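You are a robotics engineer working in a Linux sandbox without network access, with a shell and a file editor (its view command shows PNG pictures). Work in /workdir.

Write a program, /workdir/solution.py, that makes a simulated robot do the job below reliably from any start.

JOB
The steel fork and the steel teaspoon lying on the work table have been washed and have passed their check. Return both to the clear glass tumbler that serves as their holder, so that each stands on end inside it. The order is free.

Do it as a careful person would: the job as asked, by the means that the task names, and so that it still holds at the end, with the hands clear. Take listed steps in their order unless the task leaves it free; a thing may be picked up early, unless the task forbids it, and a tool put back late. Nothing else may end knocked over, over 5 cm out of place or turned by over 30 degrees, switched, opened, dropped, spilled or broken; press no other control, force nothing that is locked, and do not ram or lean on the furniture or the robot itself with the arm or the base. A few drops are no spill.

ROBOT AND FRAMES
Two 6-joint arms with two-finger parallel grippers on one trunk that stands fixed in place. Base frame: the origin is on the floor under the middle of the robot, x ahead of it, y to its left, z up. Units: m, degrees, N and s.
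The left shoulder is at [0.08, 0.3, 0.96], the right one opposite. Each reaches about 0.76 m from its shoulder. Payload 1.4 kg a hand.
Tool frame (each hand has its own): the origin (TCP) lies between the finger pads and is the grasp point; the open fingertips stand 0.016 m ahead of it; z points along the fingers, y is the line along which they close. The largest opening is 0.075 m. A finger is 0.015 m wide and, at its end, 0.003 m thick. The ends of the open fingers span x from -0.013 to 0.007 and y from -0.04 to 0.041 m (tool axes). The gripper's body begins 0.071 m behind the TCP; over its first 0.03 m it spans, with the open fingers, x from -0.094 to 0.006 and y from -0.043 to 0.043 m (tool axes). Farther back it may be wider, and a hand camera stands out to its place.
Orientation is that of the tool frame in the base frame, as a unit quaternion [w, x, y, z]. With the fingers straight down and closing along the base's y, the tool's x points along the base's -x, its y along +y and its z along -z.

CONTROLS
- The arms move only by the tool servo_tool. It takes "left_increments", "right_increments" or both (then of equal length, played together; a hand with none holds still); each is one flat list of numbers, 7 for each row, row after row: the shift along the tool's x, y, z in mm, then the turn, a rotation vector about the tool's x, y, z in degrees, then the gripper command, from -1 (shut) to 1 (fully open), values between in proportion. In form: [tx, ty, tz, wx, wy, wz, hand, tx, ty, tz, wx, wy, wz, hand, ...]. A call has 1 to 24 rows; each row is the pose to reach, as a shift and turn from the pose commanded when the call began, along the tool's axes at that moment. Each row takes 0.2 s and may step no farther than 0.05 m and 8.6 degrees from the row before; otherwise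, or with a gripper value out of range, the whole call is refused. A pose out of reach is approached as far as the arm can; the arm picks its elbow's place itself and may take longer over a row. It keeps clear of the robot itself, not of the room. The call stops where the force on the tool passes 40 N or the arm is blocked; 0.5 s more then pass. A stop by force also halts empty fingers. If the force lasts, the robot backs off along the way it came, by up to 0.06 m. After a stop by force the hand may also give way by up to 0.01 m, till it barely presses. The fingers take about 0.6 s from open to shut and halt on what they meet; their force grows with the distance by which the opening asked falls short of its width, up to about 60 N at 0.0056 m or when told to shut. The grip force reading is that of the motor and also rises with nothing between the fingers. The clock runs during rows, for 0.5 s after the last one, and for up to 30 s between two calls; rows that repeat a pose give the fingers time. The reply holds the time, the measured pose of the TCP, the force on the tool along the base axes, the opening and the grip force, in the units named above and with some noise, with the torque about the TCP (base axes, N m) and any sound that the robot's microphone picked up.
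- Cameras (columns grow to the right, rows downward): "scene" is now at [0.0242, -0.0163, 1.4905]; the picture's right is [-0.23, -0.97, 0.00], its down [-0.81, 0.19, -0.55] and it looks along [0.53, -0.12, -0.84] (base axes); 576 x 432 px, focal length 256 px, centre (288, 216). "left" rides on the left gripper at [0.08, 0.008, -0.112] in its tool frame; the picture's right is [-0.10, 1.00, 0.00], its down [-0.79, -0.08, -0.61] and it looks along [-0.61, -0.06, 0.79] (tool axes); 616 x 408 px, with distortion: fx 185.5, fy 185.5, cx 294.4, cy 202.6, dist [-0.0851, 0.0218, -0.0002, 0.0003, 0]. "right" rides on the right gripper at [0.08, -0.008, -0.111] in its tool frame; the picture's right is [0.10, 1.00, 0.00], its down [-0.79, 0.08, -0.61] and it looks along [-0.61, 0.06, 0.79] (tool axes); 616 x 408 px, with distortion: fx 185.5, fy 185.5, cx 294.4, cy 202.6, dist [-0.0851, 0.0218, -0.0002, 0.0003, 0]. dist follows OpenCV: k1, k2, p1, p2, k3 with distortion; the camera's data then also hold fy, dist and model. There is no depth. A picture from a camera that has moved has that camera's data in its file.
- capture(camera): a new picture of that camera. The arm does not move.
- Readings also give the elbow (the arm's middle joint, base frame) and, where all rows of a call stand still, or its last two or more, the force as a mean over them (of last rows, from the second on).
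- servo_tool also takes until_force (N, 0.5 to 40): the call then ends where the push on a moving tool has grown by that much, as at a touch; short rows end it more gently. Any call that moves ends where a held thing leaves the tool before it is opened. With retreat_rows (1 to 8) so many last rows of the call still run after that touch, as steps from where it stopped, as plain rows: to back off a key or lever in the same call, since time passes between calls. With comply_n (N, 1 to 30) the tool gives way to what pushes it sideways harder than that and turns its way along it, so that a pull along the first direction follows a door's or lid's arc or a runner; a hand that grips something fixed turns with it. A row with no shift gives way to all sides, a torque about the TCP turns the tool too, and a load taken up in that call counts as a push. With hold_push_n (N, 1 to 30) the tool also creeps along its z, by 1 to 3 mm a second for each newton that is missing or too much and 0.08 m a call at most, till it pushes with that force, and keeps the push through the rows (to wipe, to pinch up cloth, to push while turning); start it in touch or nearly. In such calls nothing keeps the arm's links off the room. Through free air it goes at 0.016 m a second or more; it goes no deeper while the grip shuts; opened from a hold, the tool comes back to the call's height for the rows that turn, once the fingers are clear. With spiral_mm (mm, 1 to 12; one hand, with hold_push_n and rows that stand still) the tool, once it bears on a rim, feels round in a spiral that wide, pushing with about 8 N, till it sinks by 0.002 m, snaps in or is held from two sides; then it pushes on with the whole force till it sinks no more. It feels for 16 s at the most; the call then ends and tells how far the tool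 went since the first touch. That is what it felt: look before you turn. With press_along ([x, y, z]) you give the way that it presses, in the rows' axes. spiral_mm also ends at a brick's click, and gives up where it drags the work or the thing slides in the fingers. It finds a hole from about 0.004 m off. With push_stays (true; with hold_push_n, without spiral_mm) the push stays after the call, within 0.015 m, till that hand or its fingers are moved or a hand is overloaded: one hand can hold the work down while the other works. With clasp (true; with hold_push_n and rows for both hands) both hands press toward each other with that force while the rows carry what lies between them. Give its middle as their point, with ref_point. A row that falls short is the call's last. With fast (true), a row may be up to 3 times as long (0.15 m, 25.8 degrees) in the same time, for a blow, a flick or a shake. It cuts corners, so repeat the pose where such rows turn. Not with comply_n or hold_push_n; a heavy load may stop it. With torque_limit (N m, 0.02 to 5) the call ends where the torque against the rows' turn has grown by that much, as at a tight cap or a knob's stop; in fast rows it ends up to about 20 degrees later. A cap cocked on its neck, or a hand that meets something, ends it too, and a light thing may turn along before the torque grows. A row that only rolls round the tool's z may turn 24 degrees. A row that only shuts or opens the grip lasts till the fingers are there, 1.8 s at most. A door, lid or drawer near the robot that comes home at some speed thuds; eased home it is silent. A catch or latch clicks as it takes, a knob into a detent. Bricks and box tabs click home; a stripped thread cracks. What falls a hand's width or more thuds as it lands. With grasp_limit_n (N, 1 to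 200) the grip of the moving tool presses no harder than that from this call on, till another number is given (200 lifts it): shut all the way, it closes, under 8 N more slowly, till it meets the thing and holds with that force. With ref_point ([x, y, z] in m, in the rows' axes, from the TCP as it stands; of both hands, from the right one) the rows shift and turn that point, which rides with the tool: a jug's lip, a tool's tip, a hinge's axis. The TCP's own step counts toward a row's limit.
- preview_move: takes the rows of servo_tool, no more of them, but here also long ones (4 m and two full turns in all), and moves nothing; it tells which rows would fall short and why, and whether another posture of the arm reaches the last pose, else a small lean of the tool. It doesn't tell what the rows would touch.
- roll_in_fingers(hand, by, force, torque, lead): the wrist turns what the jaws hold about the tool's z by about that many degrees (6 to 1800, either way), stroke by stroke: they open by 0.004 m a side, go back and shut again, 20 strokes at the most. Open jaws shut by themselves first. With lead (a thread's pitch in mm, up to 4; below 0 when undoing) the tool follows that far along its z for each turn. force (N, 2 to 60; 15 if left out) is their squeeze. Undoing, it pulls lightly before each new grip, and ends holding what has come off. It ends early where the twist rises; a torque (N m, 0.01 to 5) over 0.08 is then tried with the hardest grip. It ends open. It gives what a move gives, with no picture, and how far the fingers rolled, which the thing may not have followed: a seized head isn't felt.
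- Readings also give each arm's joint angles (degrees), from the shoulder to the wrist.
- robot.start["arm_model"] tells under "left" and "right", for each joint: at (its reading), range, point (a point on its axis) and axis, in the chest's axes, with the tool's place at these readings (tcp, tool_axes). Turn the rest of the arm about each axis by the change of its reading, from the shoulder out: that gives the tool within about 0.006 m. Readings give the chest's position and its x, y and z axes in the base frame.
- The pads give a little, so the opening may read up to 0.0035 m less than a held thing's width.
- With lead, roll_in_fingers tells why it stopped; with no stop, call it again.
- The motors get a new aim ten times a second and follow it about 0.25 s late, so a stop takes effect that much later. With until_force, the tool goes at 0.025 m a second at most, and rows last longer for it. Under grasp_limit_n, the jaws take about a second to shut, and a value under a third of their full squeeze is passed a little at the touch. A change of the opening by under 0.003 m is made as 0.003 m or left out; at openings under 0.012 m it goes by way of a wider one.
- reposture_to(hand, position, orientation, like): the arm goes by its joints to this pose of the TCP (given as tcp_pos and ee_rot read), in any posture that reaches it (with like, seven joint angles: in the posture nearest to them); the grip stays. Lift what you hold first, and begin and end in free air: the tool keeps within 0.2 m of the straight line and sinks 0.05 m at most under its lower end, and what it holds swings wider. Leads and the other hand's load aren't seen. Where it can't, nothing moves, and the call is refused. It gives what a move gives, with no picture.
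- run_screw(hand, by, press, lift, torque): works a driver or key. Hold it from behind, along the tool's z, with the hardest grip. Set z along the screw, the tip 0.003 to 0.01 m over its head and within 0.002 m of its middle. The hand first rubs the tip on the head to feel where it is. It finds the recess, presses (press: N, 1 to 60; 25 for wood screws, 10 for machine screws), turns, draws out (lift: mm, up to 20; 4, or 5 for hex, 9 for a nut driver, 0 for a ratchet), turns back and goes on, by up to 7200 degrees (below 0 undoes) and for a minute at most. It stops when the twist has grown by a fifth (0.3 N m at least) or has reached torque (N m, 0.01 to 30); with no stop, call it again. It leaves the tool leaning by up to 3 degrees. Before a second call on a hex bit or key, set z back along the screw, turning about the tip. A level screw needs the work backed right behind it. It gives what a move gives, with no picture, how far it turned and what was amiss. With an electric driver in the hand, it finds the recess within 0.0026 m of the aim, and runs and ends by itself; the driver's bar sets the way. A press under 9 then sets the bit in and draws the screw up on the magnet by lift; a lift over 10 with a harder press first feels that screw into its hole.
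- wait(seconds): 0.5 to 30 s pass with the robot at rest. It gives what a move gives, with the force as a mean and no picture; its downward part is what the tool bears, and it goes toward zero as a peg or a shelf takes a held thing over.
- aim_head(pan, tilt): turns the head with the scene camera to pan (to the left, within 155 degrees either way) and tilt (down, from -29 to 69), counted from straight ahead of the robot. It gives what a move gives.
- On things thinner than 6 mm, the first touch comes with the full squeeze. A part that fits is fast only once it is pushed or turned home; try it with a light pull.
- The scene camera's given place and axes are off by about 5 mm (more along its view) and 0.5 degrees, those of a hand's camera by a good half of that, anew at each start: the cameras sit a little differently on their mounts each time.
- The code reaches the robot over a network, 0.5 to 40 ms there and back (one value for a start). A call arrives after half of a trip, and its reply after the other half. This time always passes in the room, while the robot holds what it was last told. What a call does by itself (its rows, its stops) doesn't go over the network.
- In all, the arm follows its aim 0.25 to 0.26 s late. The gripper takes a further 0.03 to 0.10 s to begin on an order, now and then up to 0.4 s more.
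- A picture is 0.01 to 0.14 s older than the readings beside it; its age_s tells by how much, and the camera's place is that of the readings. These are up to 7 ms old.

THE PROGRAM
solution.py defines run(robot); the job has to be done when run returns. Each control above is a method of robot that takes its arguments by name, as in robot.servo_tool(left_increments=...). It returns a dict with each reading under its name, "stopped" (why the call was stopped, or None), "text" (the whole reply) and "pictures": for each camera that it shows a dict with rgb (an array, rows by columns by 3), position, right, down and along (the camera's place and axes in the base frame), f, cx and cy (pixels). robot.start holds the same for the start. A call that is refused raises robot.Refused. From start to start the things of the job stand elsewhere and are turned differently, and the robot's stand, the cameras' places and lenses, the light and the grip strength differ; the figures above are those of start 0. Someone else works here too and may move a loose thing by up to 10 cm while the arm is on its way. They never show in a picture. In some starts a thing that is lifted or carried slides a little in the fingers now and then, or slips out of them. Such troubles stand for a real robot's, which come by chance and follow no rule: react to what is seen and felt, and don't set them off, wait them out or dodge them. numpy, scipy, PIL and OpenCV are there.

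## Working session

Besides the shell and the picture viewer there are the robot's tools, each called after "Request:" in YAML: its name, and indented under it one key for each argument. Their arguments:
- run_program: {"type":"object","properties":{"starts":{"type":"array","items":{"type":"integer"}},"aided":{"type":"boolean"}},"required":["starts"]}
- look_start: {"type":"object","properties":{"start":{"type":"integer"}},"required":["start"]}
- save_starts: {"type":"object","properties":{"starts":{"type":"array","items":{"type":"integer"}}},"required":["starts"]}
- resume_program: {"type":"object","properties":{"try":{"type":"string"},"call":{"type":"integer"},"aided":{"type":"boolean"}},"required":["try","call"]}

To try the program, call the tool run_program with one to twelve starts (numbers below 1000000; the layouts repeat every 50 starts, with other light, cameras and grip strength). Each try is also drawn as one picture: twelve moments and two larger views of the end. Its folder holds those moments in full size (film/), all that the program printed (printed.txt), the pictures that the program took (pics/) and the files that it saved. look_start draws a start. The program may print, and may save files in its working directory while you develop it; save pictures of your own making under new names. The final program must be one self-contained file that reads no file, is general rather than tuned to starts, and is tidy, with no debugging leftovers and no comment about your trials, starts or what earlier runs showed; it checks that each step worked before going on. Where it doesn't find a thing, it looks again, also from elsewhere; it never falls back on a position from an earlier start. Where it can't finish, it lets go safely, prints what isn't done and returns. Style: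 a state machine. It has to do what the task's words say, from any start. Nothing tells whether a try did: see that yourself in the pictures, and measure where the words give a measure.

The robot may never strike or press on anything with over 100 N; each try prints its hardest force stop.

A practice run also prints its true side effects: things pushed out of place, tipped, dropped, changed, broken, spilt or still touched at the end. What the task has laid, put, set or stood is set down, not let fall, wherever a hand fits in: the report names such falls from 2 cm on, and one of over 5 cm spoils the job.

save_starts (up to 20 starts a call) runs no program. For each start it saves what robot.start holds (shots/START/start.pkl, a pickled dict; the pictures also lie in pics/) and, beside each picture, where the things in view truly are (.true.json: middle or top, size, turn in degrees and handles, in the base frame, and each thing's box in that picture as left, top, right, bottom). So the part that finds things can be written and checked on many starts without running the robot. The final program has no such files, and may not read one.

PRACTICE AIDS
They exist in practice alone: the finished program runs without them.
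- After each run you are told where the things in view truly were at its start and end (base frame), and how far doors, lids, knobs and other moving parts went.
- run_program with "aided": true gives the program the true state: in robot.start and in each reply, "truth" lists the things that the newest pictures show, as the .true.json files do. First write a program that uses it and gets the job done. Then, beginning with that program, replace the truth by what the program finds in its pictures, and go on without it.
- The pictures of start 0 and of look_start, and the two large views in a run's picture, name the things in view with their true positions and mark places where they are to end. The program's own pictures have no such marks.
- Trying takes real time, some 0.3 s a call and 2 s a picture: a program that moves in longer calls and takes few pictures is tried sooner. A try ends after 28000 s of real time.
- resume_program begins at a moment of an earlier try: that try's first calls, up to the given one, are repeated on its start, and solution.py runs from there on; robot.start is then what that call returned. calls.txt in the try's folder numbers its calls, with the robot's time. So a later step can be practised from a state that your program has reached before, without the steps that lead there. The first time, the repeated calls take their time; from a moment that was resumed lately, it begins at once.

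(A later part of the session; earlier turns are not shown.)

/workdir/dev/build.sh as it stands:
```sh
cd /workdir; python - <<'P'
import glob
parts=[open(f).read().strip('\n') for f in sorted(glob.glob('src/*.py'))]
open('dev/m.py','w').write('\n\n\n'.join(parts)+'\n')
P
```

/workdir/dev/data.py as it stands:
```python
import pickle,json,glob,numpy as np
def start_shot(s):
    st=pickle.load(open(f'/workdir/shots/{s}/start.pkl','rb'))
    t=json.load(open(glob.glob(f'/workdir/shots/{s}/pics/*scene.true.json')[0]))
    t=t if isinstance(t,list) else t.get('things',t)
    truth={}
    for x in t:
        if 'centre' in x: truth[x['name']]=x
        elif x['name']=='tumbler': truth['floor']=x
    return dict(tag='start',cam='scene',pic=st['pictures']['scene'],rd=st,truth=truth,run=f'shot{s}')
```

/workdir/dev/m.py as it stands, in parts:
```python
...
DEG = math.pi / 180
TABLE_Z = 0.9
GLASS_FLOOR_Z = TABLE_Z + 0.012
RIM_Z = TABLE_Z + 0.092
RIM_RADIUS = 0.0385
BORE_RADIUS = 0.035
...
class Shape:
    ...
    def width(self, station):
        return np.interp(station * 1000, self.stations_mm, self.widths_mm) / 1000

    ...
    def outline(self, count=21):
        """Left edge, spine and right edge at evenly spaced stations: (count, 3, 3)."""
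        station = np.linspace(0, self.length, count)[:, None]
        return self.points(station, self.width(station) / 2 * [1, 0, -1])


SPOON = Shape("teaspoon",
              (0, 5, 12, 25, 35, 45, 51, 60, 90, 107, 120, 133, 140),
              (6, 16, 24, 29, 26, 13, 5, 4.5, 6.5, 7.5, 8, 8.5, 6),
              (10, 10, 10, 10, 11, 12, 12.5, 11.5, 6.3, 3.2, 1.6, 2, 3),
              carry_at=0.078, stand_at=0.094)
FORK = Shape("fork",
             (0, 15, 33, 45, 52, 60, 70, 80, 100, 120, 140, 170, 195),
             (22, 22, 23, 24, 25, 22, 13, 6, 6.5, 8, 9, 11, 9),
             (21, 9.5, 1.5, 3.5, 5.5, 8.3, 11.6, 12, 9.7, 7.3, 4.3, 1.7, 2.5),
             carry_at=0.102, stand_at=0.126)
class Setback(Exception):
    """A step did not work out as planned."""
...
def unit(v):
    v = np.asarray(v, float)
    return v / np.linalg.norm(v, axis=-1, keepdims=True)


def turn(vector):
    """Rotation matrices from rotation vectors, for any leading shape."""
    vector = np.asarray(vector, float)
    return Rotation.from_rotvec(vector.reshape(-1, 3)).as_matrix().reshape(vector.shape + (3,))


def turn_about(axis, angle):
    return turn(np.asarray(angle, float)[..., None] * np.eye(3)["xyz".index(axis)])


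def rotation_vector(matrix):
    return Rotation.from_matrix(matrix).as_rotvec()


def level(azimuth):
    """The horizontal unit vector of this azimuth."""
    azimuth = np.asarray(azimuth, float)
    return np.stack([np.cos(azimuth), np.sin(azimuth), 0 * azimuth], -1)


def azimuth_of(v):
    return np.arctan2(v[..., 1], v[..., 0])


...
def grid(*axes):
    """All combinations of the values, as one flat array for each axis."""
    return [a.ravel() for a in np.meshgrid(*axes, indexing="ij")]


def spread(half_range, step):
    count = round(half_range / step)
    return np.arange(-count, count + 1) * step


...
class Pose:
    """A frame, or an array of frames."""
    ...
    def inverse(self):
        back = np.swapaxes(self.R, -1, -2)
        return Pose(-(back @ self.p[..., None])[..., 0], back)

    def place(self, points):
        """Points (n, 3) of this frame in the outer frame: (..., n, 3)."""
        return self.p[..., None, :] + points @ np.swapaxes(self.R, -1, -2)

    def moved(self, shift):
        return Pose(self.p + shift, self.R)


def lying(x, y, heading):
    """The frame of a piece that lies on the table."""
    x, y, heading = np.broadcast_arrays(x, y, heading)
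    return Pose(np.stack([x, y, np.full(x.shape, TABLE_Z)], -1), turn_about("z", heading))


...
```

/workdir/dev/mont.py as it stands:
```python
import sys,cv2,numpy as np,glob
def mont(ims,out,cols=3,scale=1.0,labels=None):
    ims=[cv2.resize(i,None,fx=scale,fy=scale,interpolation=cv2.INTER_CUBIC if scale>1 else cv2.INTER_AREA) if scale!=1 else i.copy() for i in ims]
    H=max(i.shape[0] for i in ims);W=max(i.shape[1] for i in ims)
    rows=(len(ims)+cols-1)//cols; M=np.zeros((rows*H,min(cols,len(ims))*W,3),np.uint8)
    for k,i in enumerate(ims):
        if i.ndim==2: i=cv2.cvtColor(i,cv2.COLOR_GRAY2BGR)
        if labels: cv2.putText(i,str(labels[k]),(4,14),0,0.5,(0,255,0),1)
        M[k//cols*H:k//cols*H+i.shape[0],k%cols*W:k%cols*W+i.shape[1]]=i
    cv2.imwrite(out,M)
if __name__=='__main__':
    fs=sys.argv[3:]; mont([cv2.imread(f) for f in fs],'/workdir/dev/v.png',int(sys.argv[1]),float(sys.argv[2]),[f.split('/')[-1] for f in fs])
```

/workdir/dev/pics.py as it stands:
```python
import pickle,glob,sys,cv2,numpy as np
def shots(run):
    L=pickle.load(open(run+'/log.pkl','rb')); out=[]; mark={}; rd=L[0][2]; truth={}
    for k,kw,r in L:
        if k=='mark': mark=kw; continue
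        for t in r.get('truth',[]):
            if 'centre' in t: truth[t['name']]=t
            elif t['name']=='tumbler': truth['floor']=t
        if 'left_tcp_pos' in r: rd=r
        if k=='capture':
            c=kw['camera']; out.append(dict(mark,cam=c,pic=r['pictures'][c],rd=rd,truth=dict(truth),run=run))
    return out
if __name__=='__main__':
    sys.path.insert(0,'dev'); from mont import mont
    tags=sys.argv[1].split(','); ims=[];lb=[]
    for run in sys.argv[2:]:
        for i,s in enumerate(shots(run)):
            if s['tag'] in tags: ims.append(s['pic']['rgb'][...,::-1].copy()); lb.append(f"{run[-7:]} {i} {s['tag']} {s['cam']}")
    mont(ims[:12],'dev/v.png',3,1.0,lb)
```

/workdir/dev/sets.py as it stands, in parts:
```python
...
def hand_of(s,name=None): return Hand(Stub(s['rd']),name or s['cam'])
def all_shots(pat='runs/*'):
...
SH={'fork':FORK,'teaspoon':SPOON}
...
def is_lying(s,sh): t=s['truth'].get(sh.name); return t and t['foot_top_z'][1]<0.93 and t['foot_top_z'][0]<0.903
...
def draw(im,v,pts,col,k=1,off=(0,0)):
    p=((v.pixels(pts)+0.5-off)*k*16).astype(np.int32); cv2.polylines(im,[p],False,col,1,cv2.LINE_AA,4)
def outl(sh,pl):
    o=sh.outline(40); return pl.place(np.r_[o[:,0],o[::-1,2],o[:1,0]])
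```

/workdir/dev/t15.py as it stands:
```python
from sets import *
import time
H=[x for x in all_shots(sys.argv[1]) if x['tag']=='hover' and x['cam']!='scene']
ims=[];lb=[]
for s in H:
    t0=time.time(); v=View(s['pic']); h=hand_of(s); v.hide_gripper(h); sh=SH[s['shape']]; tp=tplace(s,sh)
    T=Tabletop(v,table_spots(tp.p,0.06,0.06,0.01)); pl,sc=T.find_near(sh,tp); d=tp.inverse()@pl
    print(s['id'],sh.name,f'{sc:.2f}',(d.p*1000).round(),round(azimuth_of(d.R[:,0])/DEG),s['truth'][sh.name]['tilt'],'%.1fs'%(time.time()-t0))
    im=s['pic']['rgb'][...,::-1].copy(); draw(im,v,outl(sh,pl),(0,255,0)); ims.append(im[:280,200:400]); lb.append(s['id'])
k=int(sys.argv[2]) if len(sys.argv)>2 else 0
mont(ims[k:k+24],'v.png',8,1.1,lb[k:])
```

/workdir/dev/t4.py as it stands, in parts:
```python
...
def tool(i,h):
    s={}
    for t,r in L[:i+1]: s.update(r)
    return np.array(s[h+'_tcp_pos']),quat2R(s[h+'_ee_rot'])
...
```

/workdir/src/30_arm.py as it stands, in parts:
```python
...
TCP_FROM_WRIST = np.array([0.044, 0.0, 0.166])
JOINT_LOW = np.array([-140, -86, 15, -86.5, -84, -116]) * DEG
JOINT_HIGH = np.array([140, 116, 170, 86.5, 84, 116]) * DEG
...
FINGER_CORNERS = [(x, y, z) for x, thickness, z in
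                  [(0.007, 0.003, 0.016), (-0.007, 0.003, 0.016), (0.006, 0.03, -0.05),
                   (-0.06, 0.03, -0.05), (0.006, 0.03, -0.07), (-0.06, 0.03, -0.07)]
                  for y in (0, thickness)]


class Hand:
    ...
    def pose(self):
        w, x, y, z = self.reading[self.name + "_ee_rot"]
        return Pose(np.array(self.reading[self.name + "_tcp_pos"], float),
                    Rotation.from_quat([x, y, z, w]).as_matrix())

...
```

View /workdir/dev/v.png

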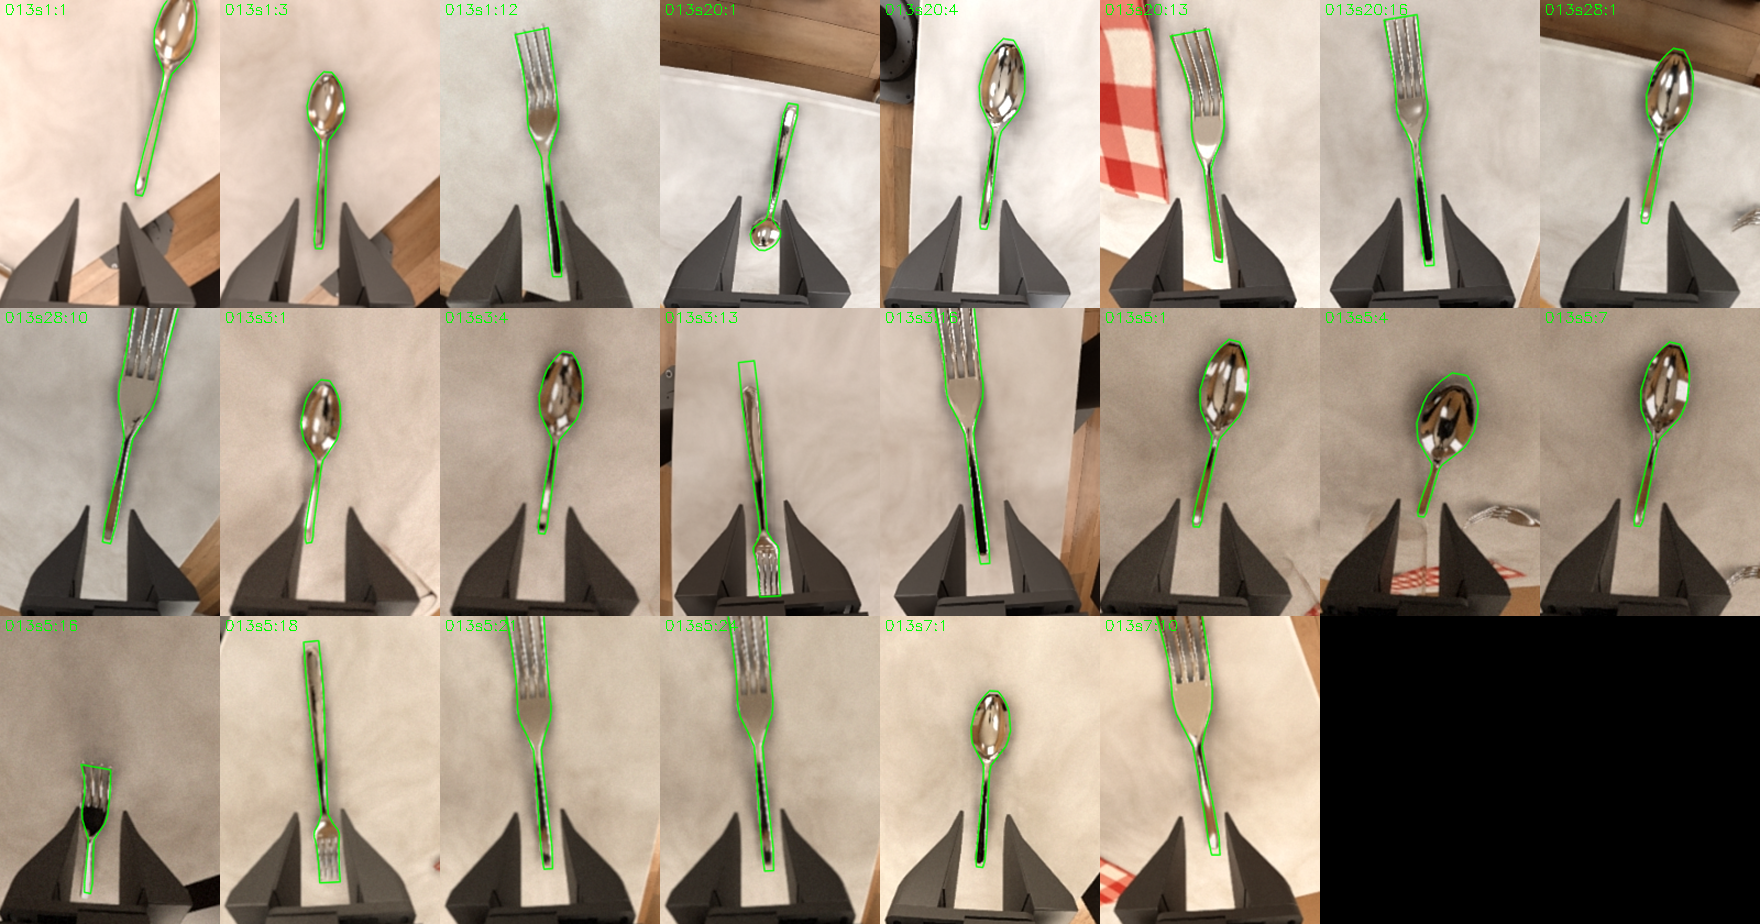

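```bash
cd /workdir && cat > src/20_vision.py <<'E'
# ---------------------------------------------------------------- vision

class View:
    """A picture with its camera's pose and lens."""

    def __init__(self, picture):
        self.rgb = picture["rgb"].astype(np.float32) + 8
        axes = Rotation.from_matrix(np.c_[picture["right"], picture["down"], picture["along"]])
        self.pose = Pose(np.array(picture["position"], float), axes.as_matrix())
        self.focal = np.array([picture["f"], picture.get("fy", picture["f"])])
        self.centre = np.array([picture["cx"], picture["cy"]]) - 0.5
        self.radial = picture.get("dist", (0.0, 0.0))[:2]
        self.visible = np.ones(self.rgb.shape[:2], np.uint8)

    def pixels(self, points):
        local = (points - self.pose.p) @ self.pose.R
        flat = local[..., :2] / np.maximum(local[..., 2:], 0.005)
        square = flat[..., :1] ** 2 + flat[..., 1:] ** 2
        bend = 1 + square * (self.radial[0] + square * self.radial[1])
        return np.clip(flat * bend * self.focal + self.centre, -2000, 2000)

    @staticmethod
    def read(image, pixels):
        """The image's values at these pixels; zero outside it."""
        flat = pixels.reshape(-1, 2).astype(np.float32)
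        block = np.pad(flat, ((0, 1024 - len(flat) % 1024), (0, 0))).reshape(-1, 1024, 2)
        values = cv2.remap(image, block, None, cv2.INTER_LINEAR).reshape(-1, *image.shape[2:])
        return values[:len(flat)].reshape(pixels.shape[:-1] + image.shape[2:])

    def sample(self, image, points):
        return self.read(image, self.pixels(points))

    def scale(self, point):
        """Pixels per metre at this point."""
        return self.focal[0] / np.linalg.norm(point - self.pose.p)

    def silhouette(self, points):
        """A mask of the convex body with these corners, and of a little around it."""
        mask = np.zeros_like(self.visible)
        cv2.fillConvexPoly(mask, cv2.convexHull(self.pixels(points).round().astype(np.int32)), 1)
        return cv2.dilate(mask, disc(6))

    def hide_gripper(self, hand):
        parts = [[(x, side * (hand.gap / 2 + y), z) for x, y, z in FINGER_CORNERS]
                 for side in (1, -1)]
        for corners in parts + [PALM_CORNERS]:
            self.visible &= 1 - self.silhouette(hand.pose.place(np.array(corners)))


def disc(diameter):
    size = 2 * round(diameter / 2) + 1
    return cv2.getStructuringElement(cv2.MORPH_ELLIPSE, (size, size))


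def blurred(image, sigma):
    return cv2.GaussianBlur(image, (0, 0), sigma)


def climb(score, seeds, steps, climbers=12):
    """Improve the best of the seeds (rows of parameters); returns the winner and its score."""
    values = np.concatenate([score(part) for part in np.array_split(seeds, len(seeds) // 2000 + 1)])
    points = seeds[np.argsort(-values)[:climbers]]
    moves = np.transpose(grid(*[(0, -1, 1)] * len(steps))) * steps
    for size in (1, 1, 1, 1, 0.5, 0.5, 0.5, 0.25, 0.25):
        trials = points[:, None] + size * moves
        values = score(trials.reshape(-1, len(steps))).reshape(len(points), -1)
        points = trials[np.arange(len(points)), values.argmax(1)]
    return points[values.max(1).argmax()], values.max()


def table_spots(centre, half_x, half_y, step):
    x, y = grid(spread(half_x, step), spread(half_y, step))
    return np.c_[centre[0] + x, centre[1] + y, np.full(len(x), TABLE_Z)]


def ring(count, radius=RIM_RADIUS):
    return radius * level(np.arange(count) * math.tau / count)


class Tabletop:
    """Sorts a picture into bare table, glinting steel and large things that hide the table.

    `spots` are points on the table of which most are bare.
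    """

    def __init__(self, view, spots):
        self.view = view
        self.scale = scale = view.scale(spots.mean(0))
        spots = spots[view.sample(view.visible, spots) > 0]
        if len(spots) < 10:
            raise Setback("the table is out of view")
        light = np.log(view.rgb)
        shade = blurred(light, 0.0006 * scale + 0.1)
        shade -= np.median(view.sample(shade, spots), 0)
        bare = (np.ptp(shade, axis=-1) < 0.12) & (np.abs(shade[..., 1]) < 0.35) & (view.visible > 0)
        for _ in range(2):
            weight = bare.astype(np.float32)
            ground = (blurred(shade * weight[..., None], 0.016 * scale)
                      / (blurred(weight, 0.016 * scale)[..., None] + 1e-4))
            contrast = np.abs(shade - ground).max(-1)
            bare &= contrast < 0.1

        plain = ((contrast < 0.2) | (view.visible == 0)).astype(np.uint8)
        _, labels, stats, _ = cv2.connectedComponentsWithStats(plain, connectivity=4)
        wide = (stats[:, cv2.CC_STAT_AREA] > (0.12 * scale) ** 2)[labels] & (plain > 0)
        covered = cv2.morphologyEx((~wide).astype(np.uint8), cv2.MORPH_OPEN, disc(0.05 * scale))
        self.known = view.visible * (1 - cv2.dilate(covered, disc(4)))
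        self.free = wide.astype(np.uint8) * self.known

        if scale > 600:     # from close by, fine detail tells even pale steel from its shadow
            detail = blurred(np.abs(blurred(light, 0.7) - blurred(light, 1.4)).max(-1), 0.8) + 0.001
            grain = np.median(view.sample(detail, spots))
            self.steel = np.clip(np.log(detail / (1.6 * grain)) / 1.8, 0, 1)
            self.halo = 0.001 + 3.8 / scale
        else:
            detail = cv2.morphologyEx(shade, cv2.MORPH_GRADIENT, disc(2)).max(-1)
            self.steel = np.tanh(np.maximum(detail - 0.04, 0) / 0.2
                                 + np.maximum(contrast - 0.25, 0) / 0.4)
            self.halo = 0.001 + 2.5 / scale

    def scorer(self, shape):
        """A function that tells, up to 1, how well poses of this shape fit the picture."""
        station = np.linspace(0.001, shape.length - 0.001, round(shape.length / 0.004))[:, None]
        half = shape.width(station) / 2
        inside = shape.points(station, half * [-0.95, -0.3, 0.3, 0.95]).reshape(-1, 3)
        beside = shape.points(station, (half + self.halo) * [-1, 1]).reshape(-1, 3)
        past = self.halo * np.array([[1], [1.5], [2.5]])
        station = np.r_[-past, shape.length + past]
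        beyond = shape.points(station, shape.width(station) * [-0.3, 0, 0.3]).reshape(-1, 3)
        signs = ((self.steel - 0.3) / 0.7 * self.known).astype(np.float32)
        strays = (self.steel * self.known).astype(np.float32)

        def score(poses):
            return (self.view.sample(signs, poses.place(inside)).mean(-1)
                    - self.view.sample(strays, poses.place(beside)).mean(-1)
                    - 0.3 * self.view.sample(strays, poses.place(beyond)).mean(-1))

        return score

    def fit(self, shape, poses_of, seeds, steps, doubt=lambda rows: 0):
        """The best of the poses that `poses_of` makes from rows of parameters, and its score."""
        steel = cv2.dilate(self.steel * self.known, disc(0.004 * self.scale))
        spine = shape.points(np.linspace(0.006, shape.length - 0.006, 10))
        along = self.view.sample(steel, poses_of(seeds).place(spine)).mean(-1)
        score = self.scorer(shape)
        best, value = climb(lambda rows: score(poses_of(rows)) - doubt(rows),
                            seeds[np.argsort(-along)[:4000]], steps)
        return poses_of(best[None])[0], value

    def find_anywhere(self, shape, spots):
        """The best fit of a lying piece with its middle near one of the spots."""
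        marks = self.view.sample(cv2.dilate(self.steel * self.known, disc(2)), spots)
        index, heading = grid(np.argsort(-marks)[:2000], np.arange(0, 360, 6) * DEG)
        return self.fit(shape, lambda rows: lying(*rows.T), np.c_[spots[index, :2], heading],
                        [0.002, 0.002, 1.5 * DEG])

    def find_near(self, shape, place):
        """The best fit near a place, either way round, at a height that may be a little off."""
        def poses_of(rows):
            along, across, twist, rise = rows.T
            poses = place @ Pose(np.c_[along, across, 0 * along], turn_about("z", twist))
            sight = self.view.pose.p - poses.p
            return poses.moved(sight * (rise / sight[:, 2])[:, None])

        twists = np.r_[spread(15, 3), 180 + spread(15, 3)] * DEG
        seeds = np.transpose(grid(spread(0.048, 0.006), spread(0.045, 0.003), twists, [0.0]))
        return self.fit(shape, poses_of, seeds, [0.002, 0.002, 1.2 * DEG, 0.004],
                        doubt=lambda rows: (rows[:, 3] / 0.06) ** 2)

    def explain(self, shape, pose):
        """Keep a piece that has been recognised from being taken for the other one."""
        for part in np.array_split(shape.outline(24), 6):
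            self.known &= 1 - self.view.silhouette(pose.place(part.reshape(-1, 3)))


def rim_scorer(view, width):
    """A function that tells, up to 1, how much of each ring shows as a thin dark line."""
    light = blurred(np.log(view.rgb[..., :2].mean(-1)), 0.6)

    def score(rings):
        pixels = view.pixels(rings)
        tangent = np.roll(pixels, 1, -2) - np.roll(pixels, -1, -2)
        across = width * unit(tangent[..., ::-1] * [1, -1] + 1e-9)
        line, one, other = (view.read(light, pixels + side * across) for side in (0, 1, -1))
        depth = np.minimum(one, other) - line
        return np.tanh(np.maximum(depth, -0.01) / 0.08).mean(-1)

    return score


def find_rim(view, spots):
    """The middle of the rim that fits best over one of the spots, and its score."""
    score, circle = rim_scorer(view, 2.0), ring(32)
    best, value = climb(lambda rows: score(np.insert(rows, 2, RIM_Z, 1)[:, None] + circle),
                        spots[:, :2], [0.0015, 0.0015])
    return np.r_[best, RIM_Z], value


def sight_rim(view, tool, glass):
    """Fit the rim in a hand's picture, allowing for the give in its wrist.

    Returns the tool's true pose in the frame of its reading, the rim's middle and the score.
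    """
    score, circle = rim_scorer(view, 2.5), ring(48)
    away = unit((glass - view.pose.p) * [1, 1, 0])

    def unpack(rows):
        give = turn(rows[:, :3])
        return Pose(WRIST_PIVOT - give @ WRIST_PIVOT, give), glass + rows[:, 3:] * away

    def rate(rows):
        give, middle = unpack(rows)
        return score((tool @ give.inverse() @ tool.inverse()).moved(0).place(middle[:, None] + circle))

    seeds = np.transpose(grid(spread(7.8, 0.6) * DEG, spread(9, 0.3) * DEG, [0.0],
                              spread(0.036, 0.012)))
    best, value = climb(rate, seeds, [0.2 * DEG, 0.15 * DEG, 0.8 * DEG, 0.003])
    give, middle = unpack(best[None])
    return give[0], middle[0], value
E
python - <<'E'
s=open('/workdir/src/30_arm.py').read()
s=s.replace("""                  for y in (0, thickness)]
""","""                  for y in (0, thickness)]
PALM_CORNERS = list(itertools.product((0.008, -0.09), (-0.06, 0.06), (-0.066, -0.15)))
""")
s=s.replace("""JOINT_LOW =""","""WRIST_PIVOT = np.array([-0.044, 0.0, -0.22])     # about here the loaded wrist gives way
JOINT_LOW =""",1)
open('/workdir/src/30_arm.py','w').write(s)
E
sh dev/build.sh; cd dev; cat > t17.py <<'E'
from sets import *
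import time
A=all_shots(sys.argv[1]); ims=[];lb=[]; glass=None
for i,s in enumerate(A):
    if s['tag']=='survey' and s['cam']=='scene': last=s
    if s['tag'] in('look','stood') and s['cam']!='scene':
        glass,_=find_rim(View(last['pic']),table_spots((0.65,0),0.3,0.42,0.003))
        v=View(s['pic']); h=hand_of(s); t0=time.time(); E,g,sc=sight_rim(v,h.pose,glass); out=''; tg=np.r_[s['truth']['floor']['top'][:2],RIM_Z]
        if s['tag']=='look':
            sh=SH[s['shape']]; P=Pose(*s['piece'])
            for x in A[i:i+4]:
                if x['tag'] in('look','aim','inside') and (x['cam']!='scene' or x['tag']=='aim'):
                    c=(hand_of(x,s['cam']).pose@E@P).place(np.array([[0,0,0.011 if sh is FORK else 0.007]]))[0]
                    out+=' '+x['tag']+str((1000*((x['truth'][sh.name]['centre']-tg)-(c-g))).round())
        print(s['id'],s['tag'],'%.2f'%sc,(rotation_vector(E.R)/DEG).round(1),'g',((g-tg)[:2]*1000).round(),out,'%.1fs'%(time.time()-t0))
        im=cv2.resize(s['pic']['rgb'][:160,150:450,::-1],None,fx=1,fy=1); r=(h.pose@E.inverse()@h.pose.inverse()).place(g+ring(16))
        for p in v.pixels(r): cv2.circle(im,(int(round(p[0]-150)),int(round(p[1]))),1,(0,200,0),-1)
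        ims.append(im); lb.append(s['id'])
k=int(sys.argv[2]) if len(sys.argv)>2 else 0
mont(ims[k:k+24],'v.png',4,1.4,lb[k:])
E
python t17.py 'runs/013*'; python t15.py 'runs/013*' | awk '{printf "%s | ",$0; if(NR%2==0)print ""}'; python t17.py 'runs/013*' >/dev/null
```

```text
013s1:5 look 0.70 [-3.7 -1.8 -2. ] g [ 2. 10.]  look[-3.  2. -5.] aim[-2.  2. -6.] inside[-3.  2. -5.] 0.1s
013s1:9 stood 0.73 [-3.3 -1.8 -1.6] g [-1. 10.]  0.2s
013s1:14 look 0.54 [0.7 4.  2.2] g [-15.  -2.]  look[ 0. -7.  5.] aim[-4. -5.  7.] inside[-3. -5.  7.] 0.1s
013s1:18 stood 0.56 [1.3 3.4 3.2] g [-13.  -4.]  0.1s
013s20:6 look 0.79 [-0.3  4.3 -3.6] g [-9. -2.]  look[ 4. -1. -4.] aim[ 2.  2. -4.] inside[ 2.  2. -4.] 0.1s
013s20:10 stood 0.56 [ 0.7  4.  -1.8] g [-6. -2.]  0.1s
013s20:18 look 0.44 [-1.   1.8  0.2] g [ 22. -17.]  look[ 27. -20.  -5.] aim[ 29. -21.  -6.] inside[ 28. -20.  -5.] 0.1s
013s20:22 stood 0.51 [-0.8  1.4 -1.2] g [ 22. -17.]  0.1s
013s28:3 look 0.82 [ 1.4 -1.8 -1.4] g [10. -1.]  look[-2.  3.  2.] aim[-5.  6.  3.] inside[-6.  6.  1.] 0.1s
013s28:7 stood 0.78 [ 0.9 -2.  -2. ] g [ 9. -1.]  0.1s
013s28:12 look 0.64 [-0.7 -1.9 -1.8] g [9. 8.]  look[-2.  6. -2.] aim[ 1. -1. -1.] inside[ 0. -0. -2.] 0.1s
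013s28:16 stood 0.65 [-0.7 -1.9 -1.8] g [9. 8.]  0.1s
013s3:6 look 0.71 [ 0.8 -2.5 -0.6] g [10. -1.]  look[-3.  2.  4.] aim[-2.  5.  4.] inside[-3.  3.  4.] 0.1s
013s3:10 stood 0.68 [ 0.7 -2.5 -0.6] g [11. -1.]  0.1s
013s3:18 look 0.42 [-4.5  6.7 -1.4] g [5. 9.]  look[ 16.  -3. -13.] aim[ 20.  -5. -13.] inside[ 20.  -4. -11.] 0.1s
013s3:22 stood 0.37 [-3.6  7.2 -0.2] g [ 1. 13.]  0.1s
013s5:9 look 0.43 [-1.3  0.2 -4.2] g [22. 10.]  look[ 27.   4. -10.] aim[ 26.   8. -11.] inside[ 26.   8. -11.] 0.1s
013s5:13 stood 0.42 [ 0.9  0.8 -1. ] g [13.  7.]  0.1s
013s5:26 look 0.49 [-2.  -3.2 -0.6] g [16.  3.]  look[ 0. -4.  1.] aim[-1. -2.  1.] inside[-1. -3.  2.] 0.1s
013s5:30 stood 0.56 [-1.2 -3.1  0. ] g [13.  6.]  0.1s
013s7:3 look 0.56 [2.8 1.9 1.8] g [11. -9.]  look[16. -5.  1.] aim[13. -2.  1.] inside[13. -3.  1.] 0.1s
013s7:7 stood 0.65 [ 2.4  3.2 -0.4] g [ -9. -12.]  0.1s
013s7:12 look 0.54 [-0.5  0.4  1.4] g [-2.  1.]  look[-1. -4.  1.] aim[-3. -5.  0.] inside[-3. -3. -1.] 0.1s
013s7:16 stood 0.63 [0.5 0.4 2.2] g [-5.  3.]  0.1s
013s1:1 teaspoon 0.67 [ 6. -1.  4.] 2 13 0.3s | 013s1:3 teaspoon 0.81 [6. 0. 6.] 2 13 0.3s | 
013s1:12 fork 0.81 [-14.  -1.   3.] 1 0 0.4s | 013s20:1 teaspoon 0.71 [2. 5. 9.] -2 0 0.3s | 
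013s20:4 teaspoon 0.83 [ 2. -2.  4.] 0 13 0.3s | 013s20:13 fork 0.85 [-3.  7.  4.] -1 0 0.3s | 
013s20:16 fork 0.81 [-5.  4. -1.] 0 0 0.4s | 013s28:1 teaspoon 0.71 [ 1. -6. -2.] -2 0 0.3s | 
013s28:10 fork 0.72 [-0. -9. -4.] -3 0 0.4s | 013s3:1 teaspoon 0.67 [-2. -5. -5.] -1 0 0.3s | 
013s3:4 teaspoon 0.77 [-1. -2. -2.] -1 0 0.3s | 013s3:13 fork 0.72 [ 8. -5.  8.] 0 0 0.3s | 
013s3:16 fork 0.72 [7. 3. 4.] 0 0 0.3s | 013s5:1 teaspoon 0.66 [ 2. -3.  0.] -3 0 0.3s | 
013s5:4 teaspoon 0.50 [ 8. -2. 10.] -3 0 0.3s | 013s5:7 teaspoon 0.69 [ 1. -2. -1.] -4 5 0.3s | 
013s5:16 fork 0.59 [-5.  7. -5.] -4 0 0.3s | 013s5:18 fork 0.69 [-8. -2. -6.] -1 0 0.3s | 
013s5:21 fork 0.67 [ 0. -2. -1.] -1 0 0.3s | 013s5:24 fork 0.67 [ 3. -2.  0.] -1 0 0.3s | 
013s7:1 teaspoon 0.86 [-4.  3.  7.] 0 0 0.3s | 013s7:10 fork 0.64 [-3.  3.  0.] 1 0 0.3s | 
```

View /workdir/dev/v.png

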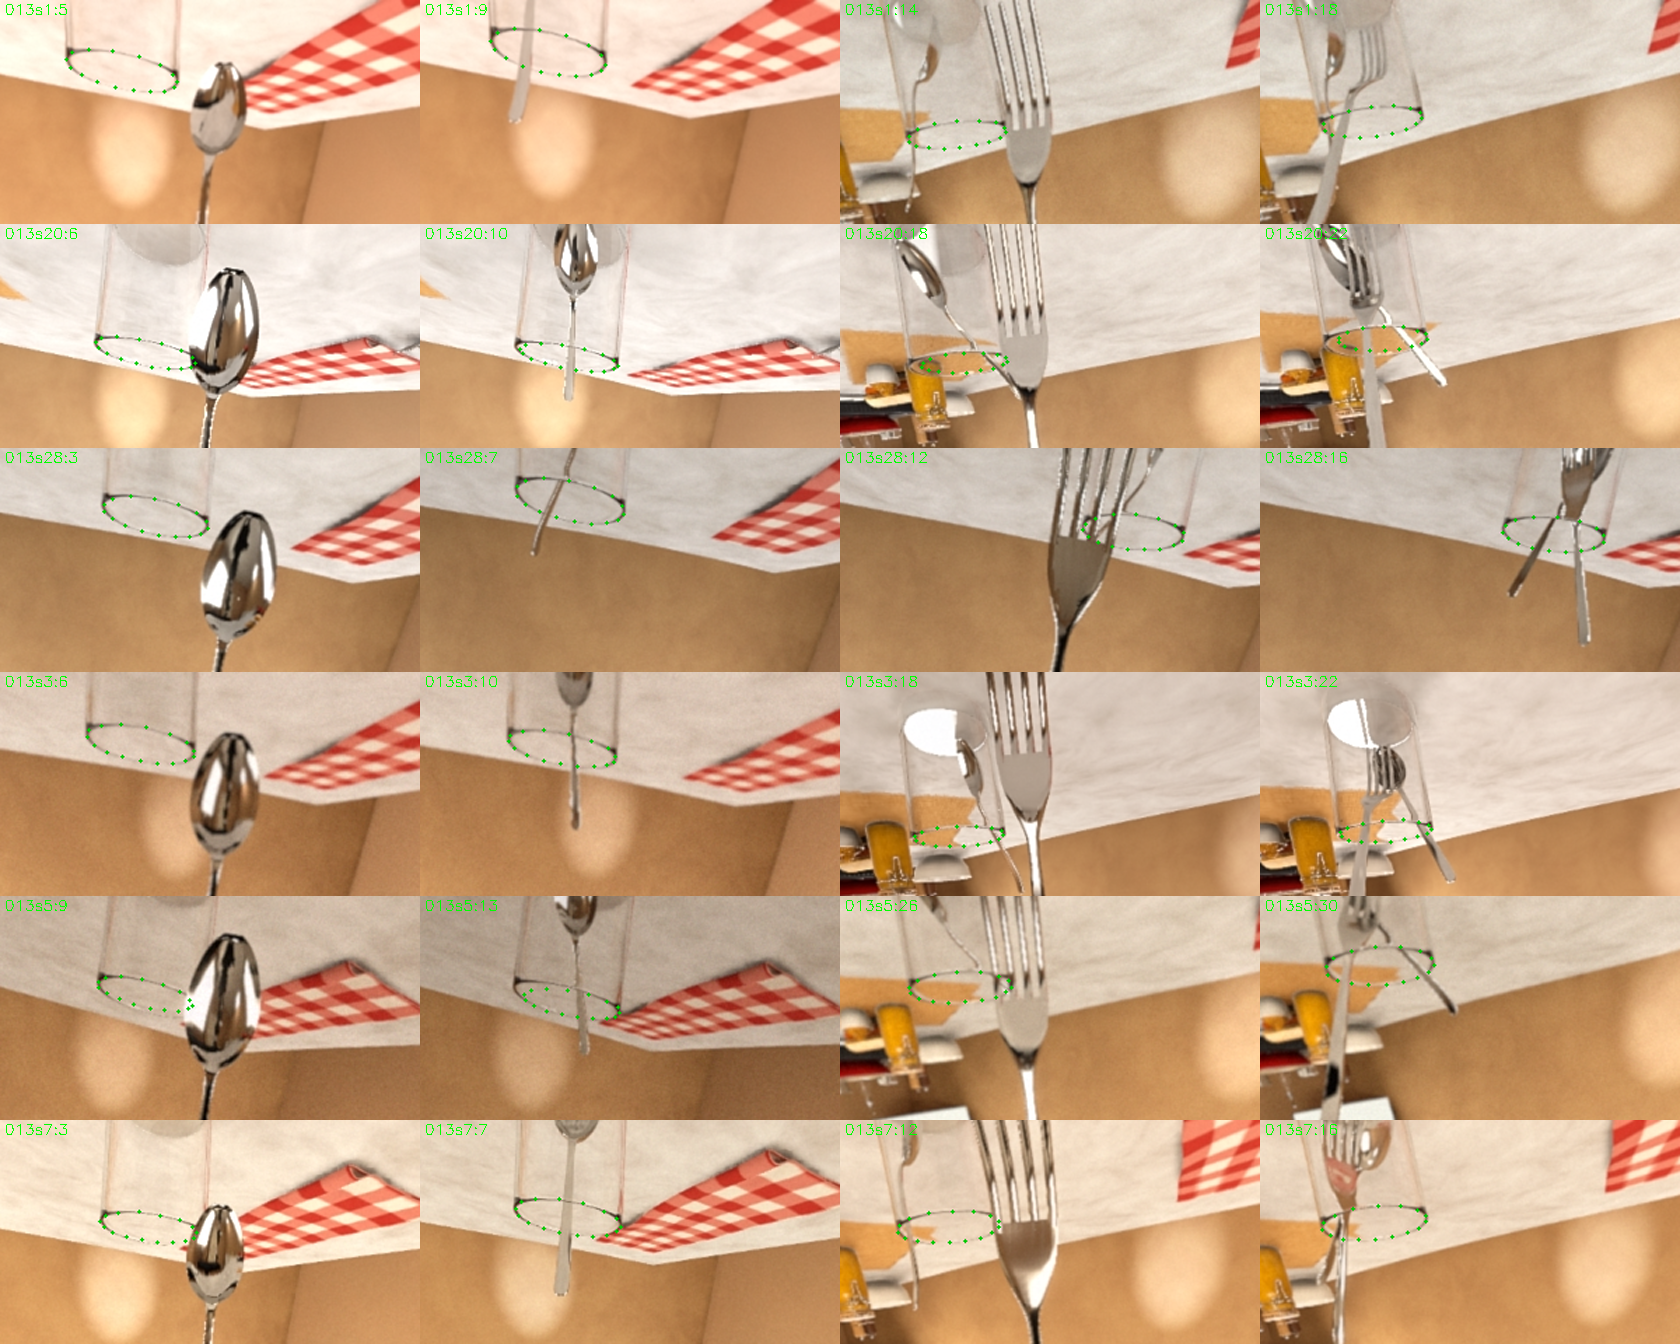

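```bash
cd /workdir && python - <<'E'
s=open('src/20_vision.py').read()
s=s.replace('''        self.known = view.visible * (1 - cv2.dilate(covered, disc(4)))
        self.free = wide.astype(np.uint8) * self.known
''','''        self.table = view.visible & (1 - cv2.dilate(covered, disc(4)))
        self.unexplained = view.visible.copy()
''')
a=s.index('    def scorer(self, shape):'); b=s.index('def rim_scorer')
s=s[:a]+'''    def fit(self, shape, poses_of, seeds, steps, known, doubt=lambda rows: 0):
        """The best of the poses that `poses_of` makes from rows of parameters, and its score.

        A pose scores, up to 1, by steel within its outline and none just around it.
        """
        station = np.linspace(0.001, shape.length - 0.001, round(shape.length / 0.004))[:, None]
        half = shape.width(station) / 2
        inside = shape.points(station, half * [-0.95, -0.3, 0.3, 0.95]).reshape(-1, 3)
        beside = shape.points(station, (half + self.halo) * [-1, 1]).reshape(-1, 3)
        past = self.halo * np.array([[1], [1.5], [2.5]])
        ends = np.r_[-past, shape.length + past]
        beyond = shape.points(ends, shape.width(ends) * [-0.3, 0, 0.3]).reshape(-1, 3)
        steel = self.steel * known
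        signs = (steel - np.float32(0.3) * known) / 0.7

        def score(rows):
            poses = poses_of(rows)
            return (self.view.sample(signs, poses.place(inside)).mean(-1)
                    - self.view.sample(steel, poses.place(beside)).mean(-1)
                    - 0.3 * self.view.sample(steel, poses.place(beyond)).mean(-1) - doubt(rows))

        spine = shape.points(np.linspace(0.006, shape.length - 0.006, 10))
        along = self.view.sample(cv2.dilate(steel, disc(0.004 * self.scale)),
                                 poses_of(seeds).place(spine)).mean(-1)
        best, value = climb(score, seeds[np.argsort(-along)[:4000]], steps)
        return poses_of(best[None])[0], value

    def find_lying(self, shape, spots):
        """The best fit of a lying piece with its middle near one of the spots."""
        known = self.table & self.unexplained
        marks = self.view.sample(cv2.dilate(self.steel * known, disc(2)), spots)
        index, heading = grid(np.argsort(-marks)[:2000], np.arange(0, 360, 6) * DEG)
        return self.fit(shape, lambda rows: lying(*rows.T), np.c_[spots[index, :2], heading],
                        [0.002, 0.002, 1.5 * DEG], known)

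    def find_near(self, shape, place):
        """The best fit near a place, either way round, at a height that may be a little off."""
        def poses_of(rows):
            along, across, twist, rise = rows.T
            poses = place @ Pose(np.c_[along, across, 0 * along], turn_about("z", twist))
            sight = self.view.pose.p - poses.p
            return poses.moved(sight * (rise / sight[:, 2])[:, None])

        twists = np.r_[spread(15, 3), 180 + spread(15, 3)] * DEG
        seeds = np.transpose(grid(spread(0.048, 0.006), spread(0.045, 0.003), twists, [0.0]))
        return self.fit(shape, poses_of, seeds, [0.002, 0.002, 1.2 * DEG, 0.004], self.table,
                        doubt=lambda rows: (rows[:, 3] / 0.06) ** 2)

    def find_standing(self, shape, glass):
        """The best fit of a piece with its head on the glass's floor and its handle on the rim."""
        tip, rest = shape.points(np.array([0.0, 0.09]))
        chord = turn_about("y", math.atan2(tip[2] - rest[2], 0.09))

        def poses_of(rows):
            x, y, bearing, spin = rows.T
            foot = np.c_[glass[0] + x, glass[1] + y, np.full(len(x), GLASS_FLOOR_Z)]
            down = unit(foot - glass - (BORE_RADIUS - 0.002) * level(bearing))
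            axes = (turn_about("z", azimuth_of(down)) @ turn_about("y", -np.arcsin(down[:, 2]))
                    @ turn_about("x", spin) @ chord)
            return Pose(foot - axes @ tip, axes)

        seeds = np.transpose(grid(spread(0.03, 0.006), spread(0.03, 0.006),
                                  np.arange(0, 360, 10) * DEG, np.arange(0, 360, 45) * DEG))
        return self.fit(shape, poses_of, seeds[np.hypot(*seeds.T[:2]) < 0.031],
                        [0.002, 0.002, 3 * DEG, 12 * DEG], self.unexplained,
                        doubt=lambda rows: (np.hypot(*rows.T[:2]) / 0.04) ** 12)

    def explain(self, shape, pose):
        """Keep a piece that has been recognised from being taken for the other one."""
        outline = pose.place(shape.outline().reshape(-1, 3))
        for first in range(0, len(outline) - 3, 6):
            self.unexplained &= 1 - self.view.silhouette(outline[first:first + 9])


'''+s[b:]
open('src/20_vision.py','w').write(s)
E
sh dev/build.sh; cd dev; cat > t18.py <<'E'
from sets import *
import time
A=[x for x in all_shots(sys.argv[1]) if x['tag'] in('survey','stood') and x['cam']=='scene']; ims=[];lb=[]
sp=table_spots((0.55,0),0.28,0.48,0.003)
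for s in A:
    v=View(s['pic']); g,val=find_rim(v,table_spots((0.65,0),0.3,0.42,0.003)); T=Tabletop(v,table_spots((0.57,0),0.1,0.25,0.01))
    st=[sh for sh in(SPOON,FORK) if not is_lying(s,sh)]
    R={sh:T.find_standing(sh,g) for sh in (SPOON,FORK)}; out=f"{s['id']} standing {[x.name[0] for x in st]} raw sp {R[SPOON][1]:.2f} fk {R[FORK][1]:.2f}"
    c=v.pixels(g).astype(int); x0,y0=c[0]-40,c[1]-50; im=cv2.resize(s['pic']['rgb'][y0:y0+90,x0:x0+80,::-1],None,fx=3,fy=3,interpolation=cv2.INTER_CUBIC); im2=im.copy()
    for sh in sorted(st,key=lambda k:-R[k][1]):
        p,sc=T.find_standing(sh,g); T.explain(sh,p); t=s['truth'][sh.name]; tg=np.r_[s['truth']['floor']['top'][:2],RIM_Z]
        d=unit(np.array(t['centre'])-t['handles'][0]); out+=f" | {sh.name[0]} {sc:.2f} c{((p.place(np.array([[0,0,.009]]))[0]-g-(t['centre']-tg))*1000).round()} a{np.arccos(d@p.R[:,0])/DEG:.0f}"
        draw(im2,v,outl(sh,p),(0,200,0),3,(x0,y0))
    for sh in(SPOON,FORK):
        if sh not in st: out+=f" | false st {sh.name[0]} {T.find_standing(sh,g)[1]:.2f}"
    for sh in(FORK,SPOON):
        p,sc=T.find_lying(sh,sp); out+=f" | ly {sh.name[0]} {sc:.2f}"
        if sh not in st: T.explain(sh,p)
    print(out)
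    if st and s['tag']=='stood': ims+=[im,im2]; lb+=[s['id'],'']
mont(ims[:24],'v.png',8,1,lb)
E
python t18.py 'runs/013*'
```

```text
013s1:0 standing [] raw sp 0.17 fk 0.02 | false st t 0.17 | false st f 0.02 | ly f 0.73 | ly t 0.74
013s1:2 standing [] raw sp 0.20 fk 0.03 | false st t 0.20 | false st f 0.03 | ly f 0.74 | ly t 0.73
013s1:10 standing ['t'] raw sp 0.35 fk 0.17 | t 0.35 c[-2.  0. -0.] a3 | false st f 0.07 | ly f 0.74 | ly t 0.20
013s1:11 standing ['t'] raw sp 0.36 fk 0.17 | t 0.36 c[-2. -0. -0.] a3 | false st f 0.06 | ly f 0.74 | ly t 0.20
013s1:19 standing ['t', 'f'] raw sp 0.31 fk 0.21 | t 0.31 c[11.  3. -7.] a15 | f 0.19 c[4. 3. 2.] a9 | ly f 0.08 | ly t 0.22
013s20:0 standing [] raw sp 0.27 fk 0.14 | false st t 0.27 | false st f 0.14 | ly f 0.67 | ly t 0.78
013s20:3 standing [] raw sp 0.30 fk 0.17 | false st t 0.30 | false st f 0.17 | ly f 0.69 | ly t 0.78
013s20:11 standing ['t'] raw sp 0.68 fk 0.55 | t 0.68 c[ 3. -2. -1.] a4 | false st f 0.21 | ly f 0.68 | ly t 0.37
013s20:12 standing ['t'] raw sp 0.68 fk 0.56 | t 0.68 c[ 3. -2. -1.] a4 | false st f 0.20 | ly f 0.68 | ly t 0.37
013s20:15 standing ['t'] raw sp 0.66 fk 0.54 | t 0.66 c[ 3. -1. -1.] a4 | false st f 0.20 | ly f 0.81 | ly t 0.38
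013s20:23 standing ['t', 'f'] raw sp 0.62 fk 0.54 | t 0.62 c[ 4.  2. -1.] a0 | f 0.49 c[16.  7. -1.] a14 | ly f 0.22 | ly t 0.38
013s28:0 standing [] raw sp 0.10 fk 0.00 | false st t 0.10 | false st f 0.00 | ly f 0.82 | ly t 0.90
013s28:8 standing ['t'] raw sp 0.66 fk 0.52 | t 0.66 c[-0. -1.  1.] a3 | false st f 0.12 | ly f 0.83 | ly t 0.37
013s28:9 standing ['t'] raw sp 0.67 fk 0.54 | t 0.67 c[-0. -1.  1.] a3 | false st f 0.12 | ly f 0.82 | ly t 0.37
013s28:17 standing ['t', 'f'] raw sp 0.49 fk 0.52 | f 0.52 c[-3.  1. -1.] a5 | t 0.42 c[ 9. -7.  8.] a21 | ly f 0.25 | ly t 0.37
013s3:0 standing [] raw sp 0.20 fk 0.02 | false st t 0.20 | false st f 0.02 | ly f 0.75 | ly t 0.79
013s3:3 standing [] raw sp 0.20 fk 0.02 | false st t 0.20 | false st f 0.02 | ly f 0.75 | ly t 0.77
013s3:11 standing ['t'] raw sp 0.79 fk 0.59 | t 0.79 c[-4. -0.  1.] a4 | false st f 0.03 | ly f 0.75 | ly t 0.44
013s3:12 standing ['t'] raw sp 0.80 fk 0.60 | t 0.80 c[-4. -0.  0.] a4 | false st f 0.03 | ly f 0.75 | ly t 0.44
013s3:15 standing ['t'] raw sp 0.79 fk 0.60 | t 0.79 c[-4. -1.  1.] a4 | false st f 0.05 | ly f 0.70 | ly t 0.44
013s3:23 standing ['t', 'f'] raw sp 0.56 fk 0.39 | t 0.56 c[-1. -1. -1.] a3 | f 0.16 c[25. 17. 13.] a10 | ly f 0.09 | ly t 0.27
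013s5:0 standing [] raw sp 0.36 fk 0.19 | false st t 0.36 | false st f 0.19 | ly f 0.79 | ly t 0.82
013s5:3 standing [] raw sp 0.38 fk 0.18 | false st t 0.38 | false st f 0.18 | ly f 0.78 | ly t 0.79
013s5:6 standing [] raw sp 0.39 fk 0.18 | false st t 0.39 | false st f 0.18 | ly f 0.79 | ly t 0.85
013s5:14 standing ['t'] raw sp 0.64 fk 0.55 | t 0.64 c[-0. -1.  1.] a1 | false st f 0.20 | ly f 0.78 | ly t 0.44
013s5:15 standing ['t'] raw sp 0.65 fk 0.56 | t 0.65 c[-0. -1.  1.] a1 | false st f 0.19 | ly f 0.79 | ly t 0.44
013s5:17 standing ['t'] raw sp 0.65 fk 0.57 | t 0.65 c[-0. -1.  1.] a1 | false st f 0.22 | ly f 0.79 | ly t 0.46
013s5:20 standing ['t'] raw sp 0.64 fk 0.55 | t 0.64 c[-0. -1.  1.] a1 | false st f 0.20 | ly f 0.82 | ly t 0.45
013s5:23 standing ['t'] raw sp 0.65 fk 0.56 | t 0.65 c[-0. -1.  1.] a1 | false st f 0.20 | ly f 0.80 | ly t 0.45
013s5:31 standing ['t', 'f'] raw sp 0.49 fk 0.44 | t 0.49 c[-1.  1. -0.] a2 | f 0.15 c[ 17.  13. -14.] a22 | ly f 0.21 | ly t 0.35
013s7:0 standing [] raw sp 0.20 fk 0.08 | false st t 0.20 | false st f 0.08 | ly f 0.75 | ly t 0.85
013s7:8 standing ['t'] raw sp 0.63 fk 0.43 | t 0.63 c[-3.  0.  1.] a5 | false st f 0.10 | ly f 0.75 | ly t 0.46
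013s7:9 standing ['t'] raw sp 0.62 fk 0.42 | t 0.62 c[-3.  1.  1.] a4 | false st f 0.09 | ly f 0.76 | ly t 0.46
013s7:17 standing ['t', 'f'] raw sp 0.38 fk 0.65 | f 0.65 c[-11.  -2.   2.] a3 | t 0.33 c[-7. 38.  1.] a50 | ly f 0.35 | ly t 0.47
```

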